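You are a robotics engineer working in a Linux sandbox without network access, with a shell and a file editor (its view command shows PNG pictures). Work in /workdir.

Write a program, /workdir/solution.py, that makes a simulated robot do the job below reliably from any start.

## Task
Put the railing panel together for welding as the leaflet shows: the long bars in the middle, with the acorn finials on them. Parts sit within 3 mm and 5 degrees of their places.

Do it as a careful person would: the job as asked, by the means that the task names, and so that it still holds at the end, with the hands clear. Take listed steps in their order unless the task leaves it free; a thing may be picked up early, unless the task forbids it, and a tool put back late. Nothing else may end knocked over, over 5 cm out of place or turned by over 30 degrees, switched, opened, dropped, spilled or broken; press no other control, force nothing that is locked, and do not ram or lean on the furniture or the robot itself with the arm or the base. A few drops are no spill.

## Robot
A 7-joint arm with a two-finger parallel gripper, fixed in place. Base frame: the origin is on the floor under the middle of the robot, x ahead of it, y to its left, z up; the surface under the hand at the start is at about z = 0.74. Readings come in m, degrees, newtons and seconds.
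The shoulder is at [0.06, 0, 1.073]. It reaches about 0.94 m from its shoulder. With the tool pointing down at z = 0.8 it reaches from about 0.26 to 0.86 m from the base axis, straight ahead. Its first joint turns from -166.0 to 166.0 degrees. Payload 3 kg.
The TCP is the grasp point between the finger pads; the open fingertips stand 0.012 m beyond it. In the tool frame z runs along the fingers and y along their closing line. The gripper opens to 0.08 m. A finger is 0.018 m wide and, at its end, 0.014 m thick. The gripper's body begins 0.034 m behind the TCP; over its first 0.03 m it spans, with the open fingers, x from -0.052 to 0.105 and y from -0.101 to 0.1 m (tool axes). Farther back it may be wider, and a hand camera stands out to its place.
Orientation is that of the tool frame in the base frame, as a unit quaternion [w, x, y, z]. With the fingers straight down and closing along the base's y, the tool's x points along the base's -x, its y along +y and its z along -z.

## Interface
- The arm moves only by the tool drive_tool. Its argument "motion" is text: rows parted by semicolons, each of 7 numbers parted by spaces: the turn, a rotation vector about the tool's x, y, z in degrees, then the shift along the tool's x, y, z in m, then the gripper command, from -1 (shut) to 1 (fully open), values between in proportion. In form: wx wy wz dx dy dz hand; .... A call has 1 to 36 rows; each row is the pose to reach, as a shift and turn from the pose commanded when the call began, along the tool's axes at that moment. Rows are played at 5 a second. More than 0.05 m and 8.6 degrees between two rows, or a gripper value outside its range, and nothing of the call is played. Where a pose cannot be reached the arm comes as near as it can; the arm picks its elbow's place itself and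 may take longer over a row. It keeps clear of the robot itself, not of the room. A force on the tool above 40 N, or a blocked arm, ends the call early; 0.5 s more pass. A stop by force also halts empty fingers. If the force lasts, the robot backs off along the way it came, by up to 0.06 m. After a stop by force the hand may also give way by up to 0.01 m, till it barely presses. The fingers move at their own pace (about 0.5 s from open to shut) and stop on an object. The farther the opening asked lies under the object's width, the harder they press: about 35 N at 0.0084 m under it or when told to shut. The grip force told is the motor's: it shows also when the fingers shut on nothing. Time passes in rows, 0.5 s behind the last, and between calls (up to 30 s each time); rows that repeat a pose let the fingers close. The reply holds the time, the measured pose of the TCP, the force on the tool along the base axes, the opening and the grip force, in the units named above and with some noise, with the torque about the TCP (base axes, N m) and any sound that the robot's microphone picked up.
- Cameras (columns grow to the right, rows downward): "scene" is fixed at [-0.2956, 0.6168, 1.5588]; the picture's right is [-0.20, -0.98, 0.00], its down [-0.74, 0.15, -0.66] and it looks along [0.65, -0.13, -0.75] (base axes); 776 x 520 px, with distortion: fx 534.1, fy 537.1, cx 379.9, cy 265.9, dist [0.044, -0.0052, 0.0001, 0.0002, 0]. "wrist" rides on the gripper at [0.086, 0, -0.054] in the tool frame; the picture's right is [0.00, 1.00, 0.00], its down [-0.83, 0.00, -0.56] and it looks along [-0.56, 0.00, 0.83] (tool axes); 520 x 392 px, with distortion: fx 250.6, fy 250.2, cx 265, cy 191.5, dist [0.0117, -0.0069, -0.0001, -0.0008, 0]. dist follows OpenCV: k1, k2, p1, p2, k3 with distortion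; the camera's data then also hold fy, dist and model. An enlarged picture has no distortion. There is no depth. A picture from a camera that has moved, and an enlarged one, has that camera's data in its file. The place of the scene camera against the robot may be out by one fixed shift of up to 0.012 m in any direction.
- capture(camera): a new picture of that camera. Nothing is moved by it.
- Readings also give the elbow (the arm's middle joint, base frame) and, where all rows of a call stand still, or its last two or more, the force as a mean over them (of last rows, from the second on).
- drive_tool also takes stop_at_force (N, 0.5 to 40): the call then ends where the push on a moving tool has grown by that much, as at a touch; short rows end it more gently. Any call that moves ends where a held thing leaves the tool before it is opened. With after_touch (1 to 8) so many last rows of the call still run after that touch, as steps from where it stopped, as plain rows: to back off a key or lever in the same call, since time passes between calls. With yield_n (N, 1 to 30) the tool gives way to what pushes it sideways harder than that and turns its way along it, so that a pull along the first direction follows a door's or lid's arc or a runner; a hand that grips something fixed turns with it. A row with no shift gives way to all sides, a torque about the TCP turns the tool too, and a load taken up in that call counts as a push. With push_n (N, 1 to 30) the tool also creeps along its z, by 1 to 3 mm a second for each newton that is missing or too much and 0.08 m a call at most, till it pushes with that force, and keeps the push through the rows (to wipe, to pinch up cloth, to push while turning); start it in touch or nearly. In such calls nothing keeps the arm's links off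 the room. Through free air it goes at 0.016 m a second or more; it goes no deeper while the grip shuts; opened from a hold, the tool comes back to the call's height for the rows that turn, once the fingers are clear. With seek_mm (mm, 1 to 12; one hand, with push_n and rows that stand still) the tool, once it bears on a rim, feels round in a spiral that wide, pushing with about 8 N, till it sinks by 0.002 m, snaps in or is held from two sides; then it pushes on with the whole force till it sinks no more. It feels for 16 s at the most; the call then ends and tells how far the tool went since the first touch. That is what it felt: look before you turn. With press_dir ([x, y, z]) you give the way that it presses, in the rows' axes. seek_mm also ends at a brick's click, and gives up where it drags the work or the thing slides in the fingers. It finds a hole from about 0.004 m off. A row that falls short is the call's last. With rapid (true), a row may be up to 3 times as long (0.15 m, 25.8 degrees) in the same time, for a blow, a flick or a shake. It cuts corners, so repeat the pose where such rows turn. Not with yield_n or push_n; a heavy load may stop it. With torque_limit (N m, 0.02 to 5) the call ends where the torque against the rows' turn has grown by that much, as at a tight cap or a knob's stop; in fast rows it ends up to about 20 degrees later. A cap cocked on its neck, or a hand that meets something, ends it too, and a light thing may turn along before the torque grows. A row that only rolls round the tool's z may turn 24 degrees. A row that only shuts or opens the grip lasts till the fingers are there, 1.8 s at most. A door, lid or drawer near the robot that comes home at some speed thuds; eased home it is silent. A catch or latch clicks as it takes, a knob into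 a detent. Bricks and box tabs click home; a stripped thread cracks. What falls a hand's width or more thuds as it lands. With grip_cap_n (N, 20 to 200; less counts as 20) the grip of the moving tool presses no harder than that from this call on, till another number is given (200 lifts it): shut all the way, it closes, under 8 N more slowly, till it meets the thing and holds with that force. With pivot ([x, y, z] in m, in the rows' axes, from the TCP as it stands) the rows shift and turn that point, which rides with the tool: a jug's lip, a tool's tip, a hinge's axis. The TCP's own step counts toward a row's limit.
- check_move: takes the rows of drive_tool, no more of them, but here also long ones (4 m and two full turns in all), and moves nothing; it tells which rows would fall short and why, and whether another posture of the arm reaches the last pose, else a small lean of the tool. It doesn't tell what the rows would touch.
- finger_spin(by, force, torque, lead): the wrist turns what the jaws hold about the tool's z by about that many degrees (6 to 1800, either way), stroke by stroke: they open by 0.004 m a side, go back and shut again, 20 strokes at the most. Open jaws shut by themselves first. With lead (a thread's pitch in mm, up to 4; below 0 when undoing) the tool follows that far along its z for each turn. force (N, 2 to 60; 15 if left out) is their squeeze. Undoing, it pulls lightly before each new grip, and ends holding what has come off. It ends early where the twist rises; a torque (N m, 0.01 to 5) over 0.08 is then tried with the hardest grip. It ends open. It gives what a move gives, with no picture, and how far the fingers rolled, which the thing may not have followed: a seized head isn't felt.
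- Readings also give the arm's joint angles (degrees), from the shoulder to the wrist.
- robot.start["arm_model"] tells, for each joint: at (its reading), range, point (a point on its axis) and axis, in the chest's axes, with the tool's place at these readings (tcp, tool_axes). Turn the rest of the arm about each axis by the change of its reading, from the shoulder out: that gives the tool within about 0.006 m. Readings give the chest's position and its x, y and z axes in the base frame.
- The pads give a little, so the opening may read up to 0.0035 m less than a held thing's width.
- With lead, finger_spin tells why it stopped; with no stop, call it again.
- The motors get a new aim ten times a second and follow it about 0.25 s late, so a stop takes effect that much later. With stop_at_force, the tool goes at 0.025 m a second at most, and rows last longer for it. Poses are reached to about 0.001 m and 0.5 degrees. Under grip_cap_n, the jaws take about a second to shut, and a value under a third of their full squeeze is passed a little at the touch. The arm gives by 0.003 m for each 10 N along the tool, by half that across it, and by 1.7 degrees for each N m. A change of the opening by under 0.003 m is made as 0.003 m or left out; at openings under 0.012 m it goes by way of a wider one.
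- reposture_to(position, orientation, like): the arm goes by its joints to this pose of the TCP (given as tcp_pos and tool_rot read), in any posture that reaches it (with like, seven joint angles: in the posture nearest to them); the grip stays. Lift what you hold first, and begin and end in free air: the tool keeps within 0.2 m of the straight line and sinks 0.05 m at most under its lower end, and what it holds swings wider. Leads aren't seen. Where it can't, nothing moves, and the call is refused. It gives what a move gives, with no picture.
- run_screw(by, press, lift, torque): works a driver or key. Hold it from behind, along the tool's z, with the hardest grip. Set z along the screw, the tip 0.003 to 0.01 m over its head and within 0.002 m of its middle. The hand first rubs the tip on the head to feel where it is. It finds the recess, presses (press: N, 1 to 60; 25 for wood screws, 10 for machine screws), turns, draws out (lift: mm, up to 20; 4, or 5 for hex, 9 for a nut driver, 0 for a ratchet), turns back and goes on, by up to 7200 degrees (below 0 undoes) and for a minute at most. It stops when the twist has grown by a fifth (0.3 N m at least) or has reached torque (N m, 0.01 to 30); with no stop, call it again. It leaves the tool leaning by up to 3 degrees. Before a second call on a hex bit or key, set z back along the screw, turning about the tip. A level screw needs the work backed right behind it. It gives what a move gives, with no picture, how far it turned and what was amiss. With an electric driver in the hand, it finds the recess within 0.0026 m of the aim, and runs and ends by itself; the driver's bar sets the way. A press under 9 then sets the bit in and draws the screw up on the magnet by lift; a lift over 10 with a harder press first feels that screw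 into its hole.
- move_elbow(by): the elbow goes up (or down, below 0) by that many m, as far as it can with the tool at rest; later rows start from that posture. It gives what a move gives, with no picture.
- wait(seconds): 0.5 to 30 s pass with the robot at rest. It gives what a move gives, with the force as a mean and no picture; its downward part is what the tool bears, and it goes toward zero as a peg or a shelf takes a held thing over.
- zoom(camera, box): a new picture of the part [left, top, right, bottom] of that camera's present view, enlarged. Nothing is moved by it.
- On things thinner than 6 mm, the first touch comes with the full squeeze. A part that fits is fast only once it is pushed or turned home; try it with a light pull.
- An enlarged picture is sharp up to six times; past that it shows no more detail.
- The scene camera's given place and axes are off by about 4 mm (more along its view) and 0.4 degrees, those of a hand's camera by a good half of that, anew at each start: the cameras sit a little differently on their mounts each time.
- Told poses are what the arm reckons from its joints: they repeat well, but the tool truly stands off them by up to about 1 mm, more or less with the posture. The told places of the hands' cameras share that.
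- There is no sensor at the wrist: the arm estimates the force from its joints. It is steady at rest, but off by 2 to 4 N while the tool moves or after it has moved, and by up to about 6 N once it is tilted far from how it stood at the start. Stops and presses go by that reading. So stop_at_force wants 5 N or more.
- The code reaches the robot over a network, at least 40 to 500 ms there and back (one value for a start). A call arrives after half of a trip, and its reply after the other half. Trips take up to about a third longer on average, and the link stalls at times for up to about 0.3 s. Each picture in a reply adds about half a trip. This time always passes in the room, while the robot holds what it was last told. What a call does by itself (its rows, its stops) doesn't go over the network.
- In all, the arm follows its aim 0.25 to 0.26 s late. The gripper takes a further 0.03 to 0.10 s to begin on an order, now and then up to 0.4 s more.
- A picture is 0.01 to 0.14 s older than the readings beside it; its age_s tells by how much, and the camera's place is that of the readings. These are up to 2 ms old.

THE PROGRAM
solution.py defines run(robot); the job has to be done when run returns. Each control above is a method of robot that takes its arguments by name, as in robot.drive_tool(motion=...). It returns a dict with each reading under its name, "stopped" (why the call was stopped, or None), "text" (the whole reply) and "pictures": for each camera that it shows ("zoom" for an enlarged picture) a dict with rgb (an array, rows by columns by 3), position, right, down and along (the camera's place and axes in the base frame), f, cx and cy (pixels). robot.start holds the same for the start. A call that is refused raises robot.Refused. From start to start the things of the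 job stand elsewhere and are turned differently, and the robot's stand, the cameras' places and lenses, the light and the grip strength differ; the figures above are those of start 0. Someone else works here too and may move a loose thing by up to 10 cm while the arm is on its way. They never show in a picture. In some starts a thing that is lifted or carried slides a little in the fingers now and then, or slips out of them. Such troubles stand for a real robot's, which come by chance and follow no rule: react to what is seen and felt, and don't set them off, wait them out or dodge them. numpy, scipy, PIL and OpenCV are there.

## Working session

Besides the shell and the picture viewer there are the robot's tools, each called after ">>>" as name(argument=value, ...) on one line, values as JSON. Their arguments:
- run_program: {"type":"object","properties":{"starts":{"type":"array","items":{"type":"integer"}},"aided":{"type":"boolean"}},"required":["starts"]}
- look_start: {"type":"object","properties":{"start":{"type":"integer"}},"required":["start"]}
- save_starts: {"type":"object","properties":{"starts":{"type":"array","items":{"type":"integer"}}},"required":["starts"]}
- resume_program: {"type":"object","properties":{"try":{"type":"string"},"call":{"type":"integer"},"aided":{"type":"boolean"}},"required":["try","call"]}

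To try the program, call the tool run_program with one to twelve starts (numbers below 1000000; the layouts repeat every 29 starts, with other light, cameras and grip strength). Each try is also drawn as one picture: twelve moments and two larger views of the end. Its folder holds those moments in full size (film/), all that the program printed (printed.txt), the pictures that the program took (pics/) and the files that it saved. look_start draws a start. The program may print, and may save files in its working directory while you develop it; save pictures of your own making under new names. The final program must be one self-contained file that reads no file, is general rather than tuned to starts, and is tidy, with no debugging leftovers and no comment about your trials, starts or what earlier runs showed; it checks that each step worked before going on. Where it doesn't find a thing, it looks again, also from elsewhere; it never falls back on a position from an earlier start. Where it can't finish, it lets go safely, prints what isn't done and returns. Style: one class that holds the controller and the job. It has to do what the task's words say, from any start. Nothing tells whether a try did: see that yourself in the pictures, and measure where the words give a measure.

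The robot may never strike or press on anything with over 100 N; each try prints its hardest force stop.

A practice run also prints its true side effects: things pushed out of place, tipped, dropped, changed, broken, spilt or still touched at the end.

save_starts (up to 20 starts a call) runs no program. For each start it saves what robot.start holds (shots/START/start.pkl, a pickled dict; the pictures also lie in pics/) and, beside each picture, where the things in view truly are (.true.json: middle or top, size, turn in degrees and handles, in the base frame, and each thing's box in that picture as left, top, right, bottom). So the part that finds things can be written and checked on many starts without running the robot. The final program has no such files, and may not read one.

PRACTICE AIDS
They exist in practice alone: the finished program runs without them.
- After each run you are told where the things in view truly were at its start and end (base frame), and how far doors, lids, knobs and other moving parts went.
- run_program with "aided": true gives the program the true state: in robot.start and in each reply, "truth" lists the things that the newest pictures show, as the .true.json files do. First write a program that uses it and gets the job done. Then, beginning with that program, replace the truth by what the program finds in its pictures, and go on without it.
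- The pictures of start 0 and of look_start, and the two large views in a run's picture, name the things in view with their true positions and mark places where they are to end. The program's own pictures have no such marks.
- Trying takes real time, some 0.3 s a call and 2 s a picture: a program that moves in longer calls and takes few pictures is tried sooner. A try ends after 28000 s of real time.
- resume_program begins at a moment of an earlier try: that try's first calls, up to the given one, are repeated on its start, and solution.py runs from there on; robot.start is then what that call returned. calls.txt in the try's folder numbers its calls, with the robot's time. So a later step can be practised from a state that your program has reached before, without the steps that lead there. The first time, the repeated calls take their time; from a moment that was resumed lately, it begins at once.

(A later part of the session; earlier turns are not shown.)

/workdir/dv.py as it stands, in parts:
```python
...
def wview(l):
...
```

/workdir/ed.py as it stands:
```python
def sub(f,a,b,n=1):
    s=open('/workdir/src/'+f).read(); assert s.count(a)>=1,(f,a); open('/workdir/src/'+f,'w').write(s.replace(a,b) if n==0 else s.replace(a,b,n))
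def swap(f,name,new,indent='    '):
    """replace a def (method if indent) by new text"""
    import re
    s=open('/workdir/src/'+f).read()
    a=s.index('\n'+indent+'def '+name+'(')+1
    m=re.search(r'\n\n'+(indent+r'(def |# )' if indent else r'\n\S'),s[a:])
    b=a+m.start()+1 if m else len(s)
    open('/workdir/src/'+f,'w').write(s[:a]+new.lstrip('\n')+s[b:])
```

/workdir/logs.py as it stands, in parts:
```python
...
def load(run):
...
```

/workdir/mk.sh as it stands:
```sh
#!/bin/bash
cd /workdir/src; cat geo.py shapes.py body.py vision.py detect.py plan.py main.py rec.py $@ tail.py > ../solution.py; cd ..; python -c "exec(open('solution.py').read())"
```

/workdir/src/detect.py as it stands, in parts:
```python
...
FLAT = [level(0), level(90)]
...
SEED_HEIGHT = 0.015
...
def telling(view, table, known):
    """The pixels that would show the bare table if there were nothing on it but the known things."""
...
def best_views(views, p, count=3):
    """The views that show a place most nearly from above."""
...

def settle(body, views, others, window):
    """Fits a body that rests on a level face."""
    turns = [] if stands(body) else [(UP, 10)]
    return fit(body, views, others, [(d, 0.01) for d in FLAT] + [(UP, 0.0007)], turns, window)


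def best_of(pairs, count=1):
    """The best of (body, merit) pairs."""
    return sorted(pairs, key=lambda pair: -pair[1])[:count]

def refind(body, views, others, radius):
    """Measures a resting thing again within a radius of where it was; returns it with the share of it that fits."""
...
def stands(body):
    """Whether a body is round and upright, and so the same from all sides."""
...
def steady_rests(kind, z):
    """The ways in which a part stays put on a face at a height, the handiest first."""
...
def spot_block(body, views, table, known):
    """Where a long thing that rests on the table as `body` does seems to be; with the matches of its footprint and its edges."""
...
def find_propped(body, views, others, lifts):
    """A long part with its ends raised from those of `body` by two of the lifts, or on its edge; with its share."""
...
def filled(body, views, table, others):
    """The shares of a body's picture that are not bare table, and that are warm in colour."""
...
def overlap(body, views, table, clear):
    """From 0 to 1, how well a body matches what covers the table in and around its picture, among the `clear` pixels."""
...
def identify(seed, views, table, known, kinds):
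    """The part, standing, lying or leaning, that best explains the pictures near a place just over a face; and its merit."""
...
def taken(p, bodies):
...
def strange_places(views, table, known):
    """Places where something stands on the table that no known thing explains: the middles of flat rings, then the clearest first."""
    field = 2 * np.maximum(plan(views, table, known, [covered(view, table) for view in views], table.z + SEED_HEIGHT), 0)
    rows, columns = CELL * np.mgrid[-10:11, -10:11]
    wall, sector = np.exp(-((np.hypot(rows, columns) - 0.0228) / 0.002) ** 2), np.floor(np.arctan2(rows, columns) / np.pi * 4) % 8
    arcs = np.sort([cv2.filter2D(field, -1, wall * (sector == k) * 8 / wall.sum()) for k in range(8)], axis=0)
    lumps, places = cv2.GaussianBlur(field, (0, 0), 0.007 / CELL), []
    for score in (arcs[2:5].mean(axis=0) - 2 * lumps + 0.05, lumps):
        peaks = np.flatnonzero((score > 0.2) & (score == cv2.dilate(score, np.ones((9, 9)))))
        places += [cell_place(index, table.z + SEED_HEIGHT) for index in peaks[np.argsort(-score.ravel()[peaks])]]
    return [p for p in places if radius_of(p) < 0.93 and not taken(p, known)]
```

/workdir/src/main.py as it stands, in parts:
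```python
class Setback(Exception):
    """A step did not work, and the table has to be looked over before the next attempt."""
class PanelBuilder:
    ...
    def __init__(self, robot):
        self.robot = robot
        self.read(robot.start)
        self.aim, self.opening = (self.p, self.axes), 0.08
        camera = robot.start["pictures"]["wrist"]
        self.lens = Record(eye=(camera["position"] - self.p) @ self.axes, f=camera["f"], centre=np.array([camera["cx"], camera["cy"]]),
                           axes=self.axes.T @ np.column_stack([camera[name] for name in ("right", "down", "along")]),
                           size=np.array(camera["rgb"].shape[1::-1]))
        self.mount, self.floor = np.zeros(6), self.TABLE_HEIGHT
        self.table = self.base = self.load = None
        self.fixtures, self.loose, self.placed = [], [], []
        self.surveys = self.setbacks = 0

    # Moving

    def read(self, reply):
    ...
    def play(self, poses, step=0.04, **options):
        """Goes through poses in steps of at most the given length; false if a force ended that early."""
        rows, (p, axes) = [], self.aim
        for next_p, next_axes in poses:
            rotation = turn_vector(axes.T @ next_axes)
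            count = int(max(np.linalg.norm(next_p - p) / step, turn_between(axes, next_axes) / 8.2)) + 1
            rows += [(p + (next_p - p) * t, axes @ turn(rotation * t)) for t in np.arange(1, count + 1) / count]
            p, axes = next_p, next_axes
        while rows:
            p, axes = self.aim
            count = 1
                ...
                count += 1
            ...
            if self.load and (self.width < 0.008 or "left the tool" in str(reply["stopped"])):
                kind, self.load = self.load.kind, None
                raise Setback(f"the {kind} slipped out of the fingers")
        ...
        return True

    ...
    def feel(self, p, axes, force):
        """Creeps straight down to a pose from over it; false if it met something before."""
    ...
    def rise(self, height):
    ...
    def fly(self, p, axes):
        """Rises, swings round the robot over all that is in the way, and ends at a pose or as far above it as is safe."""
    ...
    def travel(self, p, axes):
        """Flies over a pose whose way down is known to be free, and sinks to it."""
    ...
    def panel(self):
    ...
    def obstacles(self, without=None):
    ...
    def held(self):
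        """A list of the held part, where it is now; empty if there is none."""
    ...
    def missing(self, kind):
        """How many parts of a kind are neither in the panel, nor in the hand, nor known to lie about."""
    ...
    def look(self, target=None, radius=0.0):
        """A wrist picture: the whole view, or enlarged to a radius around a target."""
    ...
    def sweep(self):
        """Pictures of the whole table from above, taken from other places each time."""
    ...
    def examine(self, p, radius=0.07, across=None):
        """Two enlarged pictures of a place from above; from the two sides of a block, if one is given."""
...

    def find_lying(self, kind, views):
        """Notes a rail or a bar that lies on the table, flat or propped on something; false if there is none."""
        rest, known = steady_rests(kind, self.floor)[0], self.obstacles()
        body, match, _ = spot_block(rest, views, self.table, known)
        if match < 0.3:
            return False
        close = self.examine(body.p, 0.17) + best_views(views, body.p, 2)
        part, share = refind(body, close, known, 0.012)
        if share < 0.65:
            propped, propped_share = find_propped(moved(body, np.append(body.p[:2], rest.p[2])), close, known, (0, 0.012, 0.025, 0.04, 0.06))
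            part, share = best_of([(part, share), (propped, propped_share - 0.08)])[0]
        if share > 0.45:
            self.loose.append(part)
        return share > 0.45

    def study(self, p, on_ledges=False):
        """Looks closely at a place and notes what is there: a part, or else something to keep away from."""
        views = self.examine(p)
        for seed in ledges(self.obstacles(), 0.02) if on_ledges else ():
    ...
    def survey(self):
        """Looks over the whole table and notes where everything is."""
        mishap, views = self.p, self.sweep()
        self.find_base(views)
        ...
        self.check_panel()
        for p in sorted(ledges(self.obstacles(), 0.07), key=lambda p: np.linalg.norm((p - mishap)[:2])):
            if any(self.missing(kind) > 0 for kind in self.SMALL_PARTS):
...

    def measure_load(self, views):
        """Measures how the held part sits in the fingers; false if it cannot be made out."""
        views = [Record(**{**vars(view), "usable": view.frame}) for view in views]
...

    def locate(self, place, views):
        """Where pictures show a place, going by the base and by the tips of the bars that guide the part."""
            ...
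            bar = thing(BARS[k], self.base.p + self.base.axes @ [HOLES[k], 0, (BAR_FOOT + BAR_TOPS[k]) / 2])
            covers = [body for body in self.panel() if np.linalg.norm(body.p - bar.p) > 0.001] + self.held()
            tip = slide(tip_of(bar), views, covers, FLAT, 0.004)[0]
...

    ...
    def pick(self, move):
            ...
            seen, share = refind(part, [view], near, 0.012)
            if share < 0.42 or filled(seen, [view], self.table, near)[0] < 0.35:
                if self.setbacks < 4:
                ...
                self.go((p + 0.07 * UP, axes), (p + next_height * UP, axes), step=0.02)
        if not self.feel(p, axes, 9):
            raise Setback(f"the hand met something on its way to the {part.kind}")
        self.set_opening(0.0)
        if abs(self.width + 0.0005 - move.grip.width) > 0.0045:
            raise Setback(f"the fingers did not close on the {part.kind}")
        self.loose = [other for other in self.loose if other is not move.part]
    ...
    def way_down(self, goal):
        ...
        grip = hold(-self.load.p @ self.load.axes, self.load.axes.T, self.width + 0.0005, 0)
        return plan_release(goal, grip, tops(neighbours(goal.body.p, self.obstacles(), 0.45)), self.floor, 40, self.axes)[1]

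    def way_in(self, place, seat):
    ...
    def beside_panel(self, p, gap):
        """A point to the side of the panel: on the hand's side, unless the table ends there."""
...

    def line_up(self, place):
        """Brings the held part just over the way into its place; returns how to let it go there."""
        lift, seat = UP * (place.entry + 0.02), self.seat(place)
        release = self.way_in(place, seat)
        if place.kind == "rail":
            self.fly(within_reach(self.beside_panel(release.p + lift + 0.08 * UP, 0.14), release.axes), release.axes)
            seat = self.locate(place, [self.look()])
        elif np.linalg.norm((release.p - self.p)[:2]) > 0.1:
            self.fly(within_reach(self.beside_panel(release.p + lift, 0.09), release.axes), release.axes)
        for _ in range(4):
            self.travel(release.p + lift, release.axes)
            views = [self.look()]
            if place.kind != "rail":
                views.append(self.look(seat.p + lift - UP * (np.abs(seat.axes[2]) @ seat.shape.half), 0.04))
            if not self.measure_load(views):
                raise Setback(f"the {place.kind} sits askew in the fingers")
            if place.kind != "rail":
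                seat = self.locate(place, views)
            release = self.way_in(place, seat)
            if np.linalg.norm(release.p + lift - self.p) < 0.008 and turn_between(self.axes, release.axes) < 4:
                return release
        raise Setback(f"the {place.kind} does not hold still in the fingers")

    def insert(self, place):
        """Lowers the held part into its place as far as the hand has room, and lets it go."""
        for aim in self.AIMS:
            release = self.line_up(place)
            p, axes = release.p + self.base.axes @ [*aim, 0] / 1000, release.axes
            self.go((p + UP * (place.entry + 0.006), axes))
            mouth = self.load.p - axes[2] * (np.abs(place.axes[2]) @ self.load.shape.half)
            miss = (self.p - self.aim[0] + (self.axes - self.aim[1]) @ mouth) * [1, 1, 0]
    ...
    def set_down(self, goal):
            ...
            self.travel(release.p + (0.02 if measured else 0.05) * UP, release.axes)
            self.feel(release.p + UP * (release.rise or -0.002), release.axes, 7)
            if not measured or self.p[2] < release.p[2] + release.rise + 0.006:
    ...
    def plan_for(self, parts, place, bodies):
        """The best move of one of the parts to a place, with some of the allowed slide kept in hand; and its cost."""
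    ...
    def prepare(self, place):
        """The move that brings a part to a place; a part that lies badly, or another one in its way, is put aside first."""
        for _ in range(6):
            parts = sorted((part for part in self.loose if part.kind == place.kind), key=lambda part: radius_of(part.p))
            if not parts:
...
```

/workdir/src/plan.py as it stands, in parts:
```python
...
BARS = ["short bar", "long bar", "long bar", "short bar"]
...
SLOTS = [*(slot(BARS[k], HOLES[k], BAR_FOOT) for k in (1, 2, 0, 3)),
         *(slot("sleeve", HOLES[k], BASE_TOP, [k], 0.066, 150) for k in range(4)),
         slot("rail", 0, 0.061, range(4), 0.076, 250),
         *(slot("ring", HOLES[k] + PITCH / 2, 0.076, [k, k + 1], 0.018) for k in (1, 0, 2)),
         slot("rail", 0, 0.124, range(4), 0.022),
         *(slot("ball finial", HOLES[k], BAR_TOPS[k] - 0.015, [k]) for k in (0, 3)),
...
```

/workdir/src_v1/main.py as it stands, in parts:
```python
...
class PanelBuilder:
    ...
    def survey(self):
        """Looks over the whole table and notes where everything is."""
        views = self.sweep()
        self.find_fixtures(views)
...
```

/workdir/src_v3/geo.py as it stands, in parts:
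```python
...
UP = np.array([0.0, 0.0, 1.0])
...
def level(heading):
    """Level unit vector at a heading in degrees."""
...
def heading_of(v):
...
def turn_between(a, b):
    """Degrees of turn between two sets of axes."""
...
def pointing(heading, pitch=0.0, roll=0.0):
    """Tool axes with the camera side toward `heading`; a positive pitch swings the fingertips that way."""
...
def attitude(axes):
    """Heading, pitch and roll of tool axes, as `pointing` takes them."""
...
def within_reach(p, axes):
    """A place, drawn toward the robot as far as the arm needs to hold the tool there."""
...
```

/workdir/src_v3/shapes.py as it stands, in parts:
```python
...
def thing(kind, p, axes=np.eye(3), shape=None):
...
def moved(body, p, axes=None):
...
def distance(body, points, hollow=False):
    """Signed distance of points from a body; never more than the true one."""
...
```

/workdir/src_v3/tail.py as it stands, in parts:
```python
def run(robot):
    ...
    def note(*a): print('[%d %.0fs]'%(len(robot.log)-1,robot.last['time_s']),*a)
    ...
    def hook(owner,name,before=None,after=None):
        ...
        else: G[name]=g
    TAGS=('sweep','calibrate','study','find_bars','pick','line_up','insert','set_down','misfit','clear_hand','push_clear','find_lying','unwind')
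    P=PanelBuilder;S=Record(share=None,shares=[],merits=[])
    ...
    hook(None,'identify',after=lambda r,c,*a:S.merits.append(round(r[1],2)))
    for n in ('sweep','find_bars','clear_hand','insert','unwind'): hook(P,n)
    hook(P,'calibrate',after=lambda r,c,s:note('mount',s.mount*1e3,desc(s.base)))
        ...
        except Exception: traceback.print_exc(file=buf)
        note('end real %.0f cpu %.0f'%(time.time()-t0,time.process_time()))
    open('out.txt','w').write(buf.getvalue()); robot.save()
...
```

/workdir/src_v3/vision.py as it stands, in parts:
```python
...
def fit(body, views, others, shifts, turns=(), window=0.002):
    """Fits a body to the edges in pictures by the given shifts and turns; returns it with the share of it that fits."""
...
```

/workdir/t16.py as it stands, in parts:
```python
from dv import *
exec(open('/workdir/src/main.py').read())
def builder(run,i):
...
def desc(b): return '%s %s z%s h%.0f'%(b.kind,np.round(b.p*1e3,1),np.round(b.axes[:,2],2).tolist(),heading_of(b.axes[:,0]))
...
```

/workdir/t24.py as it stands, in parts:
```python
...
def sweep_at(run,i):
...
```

```bash
cd /workdir && cat > t28.py <<'E'
from t16 import *
from t24 import sweep_at
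import re
for run in ('010_start29','010_start30','010_start31','010_start32','010_start35','010_start36'):
    L=load('runs/'+run);n=0
    for l in open('runs/'+run+'/out.txt'):
        m=re.match(r'\[(\d+) \S+ lying (\w+( bar)?) (.*)',l)
        if not m or int(m[1])<90 or ('rail' in m[2] and 'False' not in l and 'z[0.0, 0.0' in l) or n>=2: continue
        i=int(m[1]);kind=m[2]
        if L[i]['tag']!='find_lying': continue
        n+=1;j=i
        while L[j]['tag']!='sweep': j-=1
        while L[j-1]['tag'] in('sweep','unwind'): j-=1
        B,V=sweep_at(run,j);ids=[k for k in range(i-4,i+1) if L[k]['name']=='zoom'][-2:];known=[thing(*t) for t in L[ids[0]]['world']['things']]
        rest=steady_rests(kind,B.floor)[0];body,match,_=spot_block(rest,V,B.table,known);close=[wview(L[k]) for k in ids]+best_views(V,body.p,2)
        part,share=refind(body,close,known,.012);clear=[telling(v,B.table,known) for v in close]
        print(run,i,'match %.2f'%match,desc(part),'share %.2f ov %.2f'%(share,overlap(part,close,B.table,clear)),end=' | ')
        part,share=find_propped(moved(body, np.append(body.p[:2], rest.p[2])), close, known, (0, 0.012, 0.025, 0.04, 0.06))
        print(desc(part),'share %.2f ov %.2f'%(share,overlap(part,close,B.table,clear)))
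E
python t28.py
```

```text
010_start29 156 match 0.99 short bar [503.  540.6 749.7] z[-0.93, 0.37, 0.0] h159 share 0.42 ov 0.70 | short bar [504.  543.2 746.6] z[-0.95, 0.32, 0.05] h158 share 0.47 ov 0.84
010_start29 221 match 0.99 short bar [505.4 546.  750.5] z[-0.96, 0.29, 0.0] h163 share 0.56 ov 0.61 | short bar [504.7 545.3 754.1] z[-0.95, 0.3, -0.06] h-71 share 0.52 ov 0.66
010_start30 179 match 0.97 short bar [526.1 478.8 746.7] z[-0.82, 0.57, 0.0] h145 share 0.62 ov 0.93 | short bar [526.1 478.9 745.9] z[-0.82, 0.57, -0.0] h54 share 0.64 ov 0.93
010_start31 150 match 0.92 long bar [461.1 558.8 747.5] z[0.97, 0.24, 0.0] h14 share 0.77 ov 0.93 | long bar [461.1 558.8 747.5] z[0.97, 0.24, 0.0] h-76 share 0.78 ov 0.93
010_start31 221 match 0.95 short bar [460.6 261.4 747.2] z[-0.67, 0.74, 0.0] h132 share 0.64 ov 0.92 | short bar [460.5 261.4 746.9] z[-0.67, 0.74, -0.02] h-107 share 0.68 ov 0.92
010_start35 171 match 0.33 long bar [ 67.7 602.1 748.1] z[0.02, 1.0, 0.0] h89 share 0.29 ov 0.18 | long bar [ 61.5 615.2 751.7] z[0.01, 1.0, -0.0] h-175 share 0.42 ov 0.60
010_start35 251 match 0.31 long bar [ 68.7 614.1 748.1] z[-0.07, 1.0, 0.0] h94 share 0.45 ov 0.60 | long bar [ 65.6 615.9 761.1] z[-0.03, 1.0, -0.07] h-101 share 0.45 ov 0.45
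010_start36 173 match 0.81 short bar [475.  268.4 748.2] z[-0.24, 0.97, 0.0] h104 share 0.47 ov 0.52 | short bar [481.6 272.5 765.4] z[-0.33, 0.91, -0.25] h-75 share 0.58 ov 0.94
```

```bash
cd /workdir && python - <<'E'
from ed import *
sub('detect.py','''    for score in (arcs[2:5].mean(axis=0) - 2 * lumps + 0.05, lumps):
        peaks = np.flatnonzero((score > 0.2) &''','''    for score, least in ((arcs[2:5].mean(axis=0) - 2 * lumps, 0.15), (lumps, 0.2)):
        peaks = np.flatnonzero((score > least) &''')
swap('detect.py','settle','''
def settle(body, views, others, window):
    """Fits a body that rests on a level face; it keeps its height unless the pictures are clearly against that."""
    turns = [] if stands(body) else [(UP, 10)]
    fitted, share = fit(body, views, others, [(d, 0.01) for d in FLAT] + [(UP, 0.0007)], turns, window)
    if abs(fitted.p[2] - body.p[2]) < 0.002:
        fitted.p[2] = body.p[2]
    return fitted, share
''','')
swap('main.py','find_lying','''
    def find_lying(self, kind, views):
        """Notes a rail or a bar that lies on the table, flat or propped on something; false if there is none."""
        rest, known = steady_rests(kind, self.floor)[0], self.obstacles()
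        body, match, _ = spot_block(rest, views, self.table, known)
        if match < 0.3:
            return False
        close = self.examine(body.p, 0.17) + best_views(views, body.p, 2)
        clear = [telling(view, self.table, known) for view in close]
        part, share = refind(body, close, known, 0.012)
        merit = share + overlap(part, close, self.table, clear)
        if merit < 1.52:
            propped, share = find_propped(moved(body, np.append(body.p[:2], rest.p[2])), close, known, (0, 0.012, 0.025, 0.04, 0.06))
            part, merit = best_of([(part, merit), (propped, share + overlap(propped, close, self.table, clear) - 0.1)])[0]
        if found := merit + match > 1.6:
            self.loose.append(part)
        return found
''')
swap('main.py','study','''
    def study(self, p):
        """Looks closely at a place and notes what is there: a part, or else something to keep away from."""
        views = self.examine(p)
        for seed in strange_places(views, self.table, self.obstacles()):
            if np.linalg.norm((seed - p)[:2]) < 0.05 and not taken(seed, self.obstacles()):
                bars = [kind for kind in BARS[:2] if self.missing(kind) > 0]
                part, merit = identify(seed, views, self.table, self.obstacles(), [*self.SMALL_PARTS, *bars])
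                if merit > 0.52:
                    self.loose.append(part)
                else:
                    self.fixtures.append(thing("unknown", seed))

    def search_ledges(self, kind):
        """Looks for a small part on top of the panel, the rack and the tray, around where the last part was lost."""
        known = [body for body in self.obstacles() if body.kind != "unknown"]
        seeds = sorted((p for p in ledges(known) if not taken(p, known)), key=lambda p: np.linalg.norm((p - self.mishap)[:2]))[:70]
        while seeds:
            middle, views = seeds[0], self.examine(seeds[0])
            part, merit = best_of(identify(p, views, self.table, known, [kind]) for p in seeds if np.linalg.norm(p - middle) < 0.05)[0]
            if merit > 0.58:
                self.fixtures = [body for body in self.fixtures if body.kind != "unknown" or distance(body, part.p) > 0.05]
                self.loose.append(part)
                return
            seeds = [p for p in seeds if np.linalg.norm(p - middle) >= 0.05]
''')
swap('detect.py','ledges','''
def ledges(bodies):
    """Places just over the upper faces of blocks, where a fallen part could lie."""
    places = []
    for body in bodies:
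        for solid in body.shape.solids if body.kind in ("base", "rack", "tray", "rail") else ():
            counts = np.maximum(np.round(solid.half[:2] / 0.011), 1)
            for x, y in itertools.product(*((2 * np.arange(count) + 1) / count - 1 for count in counts)):
                places.append(body.p + body.axes @ (solid.centre + solid.half * [x, y, 1]) + SEED_HEIGHT * UP)
    return places
''','')
sub('main.py','mishap, views = self.p, self.sweep()','views = self.sweep()')
s=open('src/main.py').read();a=s.index('        for p in sorted(ledges(self.obstacles(), 0.07)');b=s.index('\n    def measure_load')
open('src/main.py','w').write(s[:a]+s[b:])
sub('main.py','''        self.surveys = self.setbacks = 0
''','''        self.surveys = self.setbacks = 0
        self.mishap = self.p
''')
sub('main.py','kind, self.load = self.load.kind, None','kind, self.load, self.mishap = self.load.kind, None, self.p')
sub('main.py','''        for _ in range(6):
            parts =''','''        if self.setbacks == 2 and place.kind in self.SMALL_PARTS and not any(part.kind == place.kind for part in self.loose):
            self.search_ledges(place.kind)
        for _ in range(6):
            parts =''')
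sub('main.py','''            if share < 0.42 or filled(seen, [view], self.table, near)[0] < 0.35:''','''            if share < 0.33 or share + overlap(seen, [view], self.table, [telling(view, self.table, others)]) < 1:''')
sub('main.py','''        if not self.feel(p, axes, 9):
            raise Setback(f"the hand met something on its way to the {part.kind}")
''','''        if not self.feel(p, axes, 9):
            if self.p[2] > p[2] + 0.002:
                raise Setback(f"the hand met something on its way to the {part.kind}")
            self.rise(0.001)
''')
sub('main.py','self.feel(release.p + UP * (release.rise or -0.002), release.axes, 7)','self.feel(release.p + UP * (release.rise - 0.0005), release.axes, 7)')
sub('main.py','covers = [body for body in self.panel() if np.linalg.norm(body.p - bar.p) > 0.001] + self.held()','covers = [body for body in self.panel() + self.held() if np.linalg.norm(body.p - bar.p) > 0.001]')
swap('main.py','line_up','''
    def line_up(self, place):
        """Brings the held part just over the way into its place; returns how to let it go there.

        The place is measured in the same pictures as the part, unless the part would hide it or the camera look level."""
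        lift, seat = UP * (place.entry + 0.02), self.seat(place)
        mouth = seat.p + lift - UP * (np.abs(seat.axes[2]) @ seat.shape.half)
        release = self.way_in(place, seat)
        heading, pitch, _ = attitude(release.axes)
        in_sight = place.kind != "rail" and -32 < pitch < 22
        if place.kind == "rail":
            self.fly(within_reach(self.beside_panel(release.p + lift + 0.08 * UP, 0.14), release.axes), release.axes)
            seat = self.locate(place, [self.look()])
        elif np.linalg.norm((release.p - self.p)[:2]) > 0.1:
            self.fly(within_reach(self.beside_panel(release.p + lift, 0.09), release.axes), release.axes)
        if place.kind != "rail" and not in_sight:
            self.fly(release.p + lift - 0.032 * level(heading), pointing(heading, max(pitch, 15)))
            seat = self.locate(place, [self.look(), self.look(mouth - 0.02 * UP, 0.04)])
        for _ in range(4):
            self.travel(release.p + lift, release.axes)
            views = [self.look()] if place.kind == "rail" else [self.look(), self.look(mouth, 0.04)]
            if not self.measure_load(views):
                raise Setback(f"the {place.kind} sits askew in the fingers")
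            if in_sight:
                seat = self.locate(place, views)
            release = self.way_in(place, seat)
            if np.linalg.norm(release.p + lift - self.p) < 0.008 and turn_between(self.axes, release.axes) < 4:
                return release
        raise Setback(f"the {place.kind} does not hold still in the fingers")
''')
sub('main.py','''self.obstacles(), 0.45)), self.floor, 40, self.axes)[1]''','''self.obstacles(), 0.4)), self.floor, 60, self.axes)[1]''')
sub('tail.py',"'push_clear','find_lying'","'push_clear','search_ledges','find_lying'")
sub('tail.py',"for n in ('sweep','find_bars',","hook(P,'search_ledges',before=lambda s,k:S.merits.clear(),after=lambda r,c,s,k:note('ledges',k,[desc(b) for b in s.loose if b.kind==k],len(S.merits),sorted(S.merits)[-4:]))\n    for n in ('sweep','find_bars',")
sub('tail.py',"        note('end real","        note('thuds',[(i,l['tag']) for i,l in enumerate(robot.log) if 'thud' in l['reply'].get('text','')])\n        note('end real")
E
./mk.sh; grep -n "plan_for\|plan_move" src/main.py
```

```text
528:            if good_for(goal.body) and (move := plan_move([part], goal, self.obstacles(), self.floor)[1]):
535:    def plan_for(self, parts, place, bodies):
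538:        return plan_move(parts, goal, bodies, self.floor)
545:            if not self.plan_for([part], SLOTS[step], later)[1]:
546:                self.restage(part, lambda body: self.plan_for([body], SLOTS[step], later)[1])
556:            if move := self.plan_for(parts, place, self.obstacles())[1]:
558:            if not any(self.restage(part, lambda body: self.plan_for([body], place, self.obstacles(without=part))[1]) for part in parts):
580:            if not (move := self.plan_for([part], place, self.obstacles())[1]):
```

```bash
cd /workdir && python - <<'E'
from ed import *
sub('main.py','''            if not self.plan_for([part], SLOTS[step], later)[1]:
''','''            nearer = moved(part, part.p + 0.008 * level(heading_of(self.base.p - part.p)))
            if not self.plan_for([nearer], SLOTS[step], later)[1]:
''')
E
./mk.sh
```

```text
(no output)
```

>>> run_program(starts=[37,38,39,40,42,43])

```text
start 37: the program ran to its end; ended at 1248 s after 659 calls; force stops 0; side effects: none; picture: runs/011_start37/film.png
truly, at the start (base frame, m): railing base middle [0.623, 0.328, 0.758], turned 54.0 degrees; short round bar middle [0.269, 0.559, 0.82], turned -45.0 degrees; spacer sleeve middle [0.381, 0.344, 0.752], turned -137.0 degrees; ball finial middle [0.561, 0.467, 0.763], turned -86.0 degrees; long round bar middle [0.375, 0.665, 0.834], turned -45.0 degrees; spacer sleeve middle [0.316, 0.718, 0.752], turned 74.0 degrees; acorn finial middle [0.438, 0.415, 0.764], turned -137.0 degrees; long round bar middle [0.304, 0.594, 0.834], turned -45.0 degrees; spacer sleeve middle [0.395, 0.482, 0.752], turned -147.0 degrees; acorn finial middle [0.585, 0.541, 0.764], turned 67.0 degrees; short round bar middle [0.339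, 0.629, 0.82], turned -45.0 degrees; spacer sleeve middle [0.439, 0.309, 0.752], turned -103.0 degrees; ball finial middle [0.462, 0.721, 0.763], turned -99.0 degrees; drilled rail middle [0.738, 0.234, 0.747], turned 44.0 degrees; drilled rail middle [0.783, 0.091, 0.747], turned 54.0 degrees; tube ring middle [0.826, -0.1, 0.764], turned -172.0 degrees
truly, at the end (base frame, m): railing base middle [0.623, 0.328, 0.758], turned 54.0 degrees; short round bar middle [0.565, 0.248, 0.824], turned -34.0 degrees; spacer sleeve middle [0.681, 0.409, 0.788], turned 51.0 degrees; ball finial middle [0.566, 0.249, 0.909], turned -91.0 degrees; long round bar middle [0.643, 0.355, 0.838], turned -51.0 degrees; spacer sleeve middle [0.604, 0.302, 0.788], turned 54.0 degrees; acorn finial middle [0.642, 0.356, 0.938], turned -127.0 degrees; long round bar middle [0.604, 0.302, 0.838], turned -50.0 degrees; spacer sleeve middle [0.565, 0.248, 0.788], turned 171.0 degrees; acorn finial middle [0.605, 0.301, 0.938], turned 66.0 degrees; short round bar middle [0.681, 0.409, 0.824], turned -35.0 degrees; spacer sleeve middle [0.642, 0.356, 0.788], turned 161.0 degrees; ball finial middle [0.681, 0.409, 0.909], turned -89.0 degrees; drilled rail middle [0.623, 0.328, 0.808], turned 54.0 degrees; drilled rail middle [0.623, 0.329, 0.872], turned 54.0 degrees; tube ring middle [0.584, 0.274, 0.84], turned -126.0 degrees
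Setback: the sleeve is not where it was.
Setback: something new lies next to the ring.
Setback: something new lies next to the ring.
Setback: something new lies next to the ring.
Setback: something new lies next to the ring.
Setback: the ring slipped out of the fingers.

start 38: the program ran to its end; ended at 1343 s after 595 calls; force stops 0; side effects: none; picture: runs/011_start38/film.png
truly, at the start (base frame, m): railing base middle [0.496, -0.129, 0.758], turned -160.0 degrees; short round bar middle [0.485, 0.255, 0.82], turned -90.0 degrees; spacer sleeve middle [0.634, 0.192, 0.752], turned 179.0 degrees; ball finial middle [0.55, 0.296, 0.763], turned -62.0 degrees; long round bar middle [0.635, 0.255, 0.834], turned -90.0 degrees; spacer sleeve middle [0.55, 0.141, 0.752], turned -29.0 degrees; acorn finial middle [0.692, 0.113, 0.764], turned -15.0 degrees; long round bar middle [0.535, 0.255, 0.834], turned -90.0 degrees; spacer sleeve middle [0.387, 0.09, 0.752], turned 147.0 degrees; acorn finial middle [0.563, 0.065, 0.764], turned -110.0 degrees; short round bar middle [0.585, 0.255, 0.82], turned -90.0 degrees; spacer sleeve middle [0.419, 0.157, 0.752], turned 116.0 degrees; ball finial middle [0.748, 0.163, 0.763], turned 30.0 degrees; drilled rail middle [0.597, -0.319, 0.747], turned 180.0 degrees; drilled rail middle [0.456, -0.412, 0.747], turned 2.0 degrees; tube ring middle [0.665, -0.637, 0.764], turned 53.0 degrees
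truly, at the end (base frame, m): railing base middle [0.496, -0.129, 0.758], turned -160.0 degrees; short round bar middle [0.403, -0.162, 0.824], turned -114.0 degrees; spacer sleeve middle [0.589, -0.096, 0.788], turned -147.0 degrees; ball finial middle [0.55, 0.296, 0.763], turned -62.0 degrees; long round bar middle [0.465, -0.14, 0.838], turned -84.0 degrees; spacer sleeve middle [0.527, -0.117, 0.788], turned -155.0 degrees; acorn finial middle [0.692, 0.113, 0.764], turned -15.0 degrees; long round bar middle [0.527, -0.118, 0.838], turned -131.0 degrees; spacer sleeve middle [0.465, -0.14, 0.788], turned 63.0 degrees; acorn finial middle [0.563, 0.065, 0.764], turned -110.0 degrees; short round bar middle [0.589, -0.095, 0.824], turned -116.0 degrees; spacer sleeve middle [0.403, -0.162, 0.788], turned 17.0 degrees; ball finial middle [0.748, 0.163, 0.763], turned 30.0 degrees; drilled rail middle [0.496, -0.129, 0.808], turned -160.0 degrees; drilled rail middle [0.456, -0.412, 0.747], turned 2.0 degrees; tube ring middle [0.884, -0.564, 0.75], turned 76.0 degrees
Setback: the ring slipped out of the fingers.
Setback: no ring is to be seen.
Setback: no ring is to be seen.
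Setback: no ring is to be seen.
Setback: no ring is to be seen.
Setback: no ring is to be seen.
Setback: no ring is to be seen.
Setback: no ring is to be seen.
Not done: ring, rail, ball finial, ball finial, acorn finial, acorn finial

start 39: the program ran to its end; ended at 1076 s after 521 calls; force stops 0; side effects: none; picture: runs/011_start39/film.png
truly, at the start (base frame, m): railing base middle [0.455, 0.326, 0.758], turned -133.0 degrees; short round bar middle [0.092, 0.665, 0.82], turned -45.0 degrees; spacer sleeve middle [0.002, 0.567, 0.752], turned -87.0 degrees; ball finial middle [0.497, 0.523, 0.763], turned 146.0 degrees; long round bar middle [0.198, 0.771, 0.834], turned -45.0 degrees; spacer sleeve middle [0.168, 0.54, 0.752], turned 146.0 degrees; acorn finial middle [0.344, 0.677, 0.764], turned -151.0 degrees; long round bar middle [0.127, 0.7, 0.834], turned -45.0 degrees; spacer sleeve middle [0.217, 0.513, 0.752], turned -102.0 degrees; acorn finial middle [0.238, 0.701, 0.764], turned -70.0 degrees; short round bar middle [0.163, 0.735, 0.82], turned -45.0 degrees; spacer sleeve middle [0.103, 0.563, 0.752], turned -151.0 degrees; ball finial middle [0.386, 0.602, 0.763], turned 71.0 degrees; drilled rail middle [0.627, 0.306, 0.747], turned 40.0 degrees; drilled rail middle [0.856, 0.208, 0.747], turned 67.0 degrees; tube ring middle [0.457, 0.144, 0.764], turned 28.0 degrees
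truly, at the end (base frame, m): railing base middle [0.455, 0.326, 0.758], turned -133.0 degrees; short round bar middle [0.387, 0.254, 0.824], turned -43.0 degrees; spacer sleeve middle [0.388, 0.254, 0.788], turned 140.0 degrees; ball finial middle [0.388, 0.254, 0.909], turned 147.0 degrees; long round bar middle [0.478, 0.35, 0.838], turned -43.0 degrees; spacer sleeve middle [0.478, 0.35, 0.788], turned -152.0 degrees; acorn finial middle [0.478, 0.351, 0.938], turned -149.0 degrees; long round bar middle [0.433, 0.302, 0.838], turned -42.0 degrees; spacer sleeve middle [0.432, 0.302, 0.788], turned -154.0 degrees; acorn finial middle [0.433, 0.302, 0.938], turned -84.0 degrees; short round bar middle [0.523, 0.398, 0.824], turned -48.0 degrees; spacer sleeve middle [0.523, 0.398, 0.788], turned 91.0 degrees; ball finial middle [0.523, 0.398, 0.909], turned 73.0 degrees; drilled rail middle [0.455, 0.326, 0.808], turned 47.0 degrees; drilled rail middle [0.455, 0.327, 0.872], turned -133.0 degrees; tube ring middle [0.408, 0.278, 0.84], turned -133.0 degrees
Setback: no ring is to be seen.
Setback: the acorn finial is not seen at its place.

start 40: the program ran to its end; ended at 2235 s after 1046 calls; force stops 0; side effects: none; picture: runs/011_start40/film.png
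truly, at the start (base frame, m): railing base middle [0.535, -0.057, 0.758], turned -90.0 degrees; short round bar middle [0.485, 0.305, 0.82], turned -90.0 degrees; spacer sleeve middle [0.744, 0.1, 0.752], turned -139.0 degrees; ball finial middle [0.607, 0.269, 0.763], turned -90.0 degrees; long round bar middle [0.635, 0.305, 0.834], turned -90.0 degrees; spacer sleeve middle [0.572, 0.158, 0.752], turned 94.0 degrees; acorn finial middle [0.722, -0.021, 0.764], turned -122.0 degrees; long round bar middle [0.535, 0.305, 0.834], turned -90.0 degrees; spacer sleeve middle [0.36, -0.043, 0.752], turned -15.0 degrees; acorn finial middle [0.649, 0.065, 0.764], turned -40.0 degrees; short round bar middle [0.585, 0.305, 0.82], turned -90.0 degrees; spacer sleeve middle [0.421, -0.024, 0.752], turned 164.0 degrees; ball finial middle [0.707, 0.186, 0.763], turned 160.0 degrees; drilled rail middle [0.557, -0.296, 0.747], turned -3.0 degrees; drilled rail middle [0.478, -0.4, 0.747], turned -177.0 degrees; tube ring middle [0.36, -0.487, 0.764], turned 119.0 degrees
truly, at the end (base frame, m): railing base middle [0.535, -0.057, 0.758], turned -90.0 degrees; short round bar middle [0.536, -0.156, 0.824], turned -135.0 degrees; spacer sleeve middle [0.535, 0.042, 0.788], turned 147.0 degrees; ball finial middle [0.607, 0.269, 0.763], turned -90.0 degrees; long round bar middle [0.535, -0.024, 0.838], turned -121.0 degrees; spacer sleeve middle [0.536, -0.155, 0.788], turned 85.0 degrees; acorn finial middle [0.722, -0.021, 0.764], turned -122.0 degrees; long round bar middle [0.536, -0.09, 0.838], turned -135.0 degrees; spacer sleeve middle [0.536, -0.089, 0.788], turned 59.0 degrees; acorn finial middle [0.649, 0.065, 0.764], turned -40.0 degrees; short round bar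 middle [0.535, 0.043, 0.825], turned 45.0 degrees; spacer sleeve middle [0.535, -0.024, 0.788], turned -91.0 degrees; ball finial middle [0.707, 0.186, 0.763], turned 160.0 degrees; drilled rail middle [0.536, -0.056, 0.808], turned 90.0 degrees; drilled rail middle [0.478, -0.4, 0.747], turned -177.0 degrees; tube ring middle [0.535, -0.122, 0.84], turned 90.0 degrees
o the rail.
Setback: something new lies next to the ring.
Setback: something new lies next to the ring.
Setback: something new lies next to the ring.
Setback: something new lies next to the ring.
Setback: the hand cannot get at the rail.
Setback: the hand cannot get at the rail.
Setback: the hand cannot get at the rail.
Setback: the hand cannot get at the rail.
Setback: the hand cannot get at the rail.
Setback: the hand cannot get at the rail.
Setback: the hand cannot get at the rail.
Setback: the hand cannot get at the rail.
Not done: rail, ball finial, ball finial, acorn finial, acorn finial

start 42: the program ran to its end; ended at 991 s after 510 calls; force stops 0; side effects: none; picture: runs/011_start42/film.png
truly, at the start (base frame, m): railing base middle [0.284, -0.351, 0.758], turned 49.0 degrees; short round bar middle [0.559, -0.057, 0.82], turned -135.0 degrees; spacer sleeve middle [0.409, -0.132, 0.752], turned 84.0 degrees; ball finial middle [0.622, -0.351, 0.763], turned 138.0 degrees; long round bar middle [0.665, -0.163, 0.834], turned -135.0 degrees; spacer sleeve middle [0.313, -0.138, 0.752], turned -146.0 degrees; acorn finial middle [0.741, -0.114, 0.764], turned -18.0 degrees; long round bar middle [0.594, -0.092, 0.834], turned -135.0 degrees; spacer sleeve middle [0.14, -0.283, 0.752], turned -63.0 degrees; acorn finial middle [0.575, -0.185, 0.764], turned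 146.0 degrees; short round bar middle [0.629, -0.127, 0.82], turned -135.0 degrees; spacer sleeve middle [0.588, -0.001, 0.752], turned -4.0 degrees; ball finial middle [0.503, -0.232, 0.763], turned 111.0 degrees; drilled rail middle [0.42, -0.477, 0.747], turned -108.0 degrees; drilled rail middle [0.114, -0.565, 0.747], turned -44.0 degrees; tube ring middle [0.155, -0.738, 0.764], turned 178.0 degrees
truly, at the end (base frame, m): railing base middle [0.284, -0.351, 0.758], turned 49.0 degrees; short round bar middle [0.219, -0.426, 0.824], turned -161.0 degrees; spacer sleeve middle [0.22, -0.426, 0.788], turned 44.0 degrees; ball finial middle [0.22, -0.426, 0.909], turned 117.0 degrees; long round bar middle [0.262, -0.376, 0.838], turned -130.0 degrees; spacer sleeve middle [0.348, -0.276, 0.788], turned -172.0 degrees; acorn finial middle [0.262, -0.377, 0.938], turned -14.0 degrees; long round bar middle [0.305, -0.326, 0.839], turned -132.0 degrees; spacer sleeve middle [0.305, -0.325, 0.788], turned 13.0 degrees; acorn finial middle [0.305, -0.325, 0.938], turned -97.0 degrees; short round bar middle [0.348, -0.276, 0.824], turned -162.0 degrees; spacer sleeve middle [0.262, -0.376, 0.788], turned -72.0 degrees; ball finial middle [0.348, -0.275, 0.909], turned 115.0 degrees; drilled rail middle [0.283, -0.351, 0.808], turned -130.0 degrees; drilled rail middle [0.284, -0.35, 0.872], turned -131.0 degrees; tube ring middle [0.283, -0.352, 0.84], turned -131.0 degrees
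Setback: the ball finial is not where it was.
Setback: the acorn finial slipped out of the fingers.

start 43: the program ran to its end; ended at 1039 s after 540 calls; force stops 0; side effects: none; picture: runs/011_start43/film.png
truly, at the start (base frame, m): railing base middle [0.441, -0.142, 0.758], turned 34.0 degrees; short round bar middle [0.435, 0.355, 0.82], turned -90.0 degrees; spacer sleeve middle [0.354, 0.238, 0.752], turned 147.0 degrees; ball finial middle [0.555, 0.151, 0.763], turned 171.0 degrees; long round bar middle [0.585, 0.355, 0.834], turned -90.0 degrees; spacer sleeve middle [0.371, 0.401, 0.752], turned -138.0 degrees; acorn finial middle [0.431, 0.212, 0.764], turned 101.0 degrees; long round bar middle [0.485, 0.355, 0.834], turned -90.0 degrees; spacer sleeve middle [0.496, 0.098, 0.752], turned -9.0 degrees; acorn finial middle [0.633, 0.015, 0.764], turned 3.0 degrees; short round bar middle [0.535, 0.355, 0.82], turned -90.0 degrees; spacer sleeve middle [0.332, 0.328, 0.752], turned -178.0 degrees; ball finial middle [0.639, -0.065, 0.763], turned -176.0 degrees; drilled rail middle [0.682, -0.241, 0.747], turned -93.0 degrees; drilled rail middle [0.414, -0.314, 0.747], turned 175.0 degrees; tube ring middle [0.585, -0.509, 0.764], turned 10.0 degrees
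truly, at the end (base frame, m): railing base middle [0.441, -0.142, 0.758], turned 34.0 degrees; short round bar middle [0.523, -0.087, 0.825], turned -102.0 degrees; spacer sleeve middle [0.359, -0.198, 0.788], turned 1.0 degrees; ball finial middle [0.524, -0.086, 0.909], turned -154.0 degrees; long round bar middle [0.468, -0.124, 0.838], turned -147.0 degrees; spacer sleeve middle [0.414, -0.161, 0.788], turned 69.0 degrees; acorn finial middle [0.468, -0.123, 0.938], turned 95.0 degrees; long round bar middle [0.414, -0.161, 0.838], turned -146.0 degrees; spacer sleeve middle [0.468, -0.124, 0.788], turned -18.0 degrees; acorn finial middle [0.414, -0.161, 0.938], turned 5.0 degrees; short round bar middle [0.359, -0.198, 0.824], turned 170.0 degrees; ball finial middle [0.36, -0.198, 0.909], turned -156.0 degrees; drilled rail middle [0.44, -0.142, 0.808], turned -146.0 degrees; drilled rail middle [0.442, -0.143, 0.872], turned -146.0 degrees; tube ring middle [0.387, -0.179, 0.84], turned 34.0 degrees; tube ring middle [0.44, -0.143, 0.84], turned -146.0 degrees
Setback: the ring slipped out of the fingers.
```

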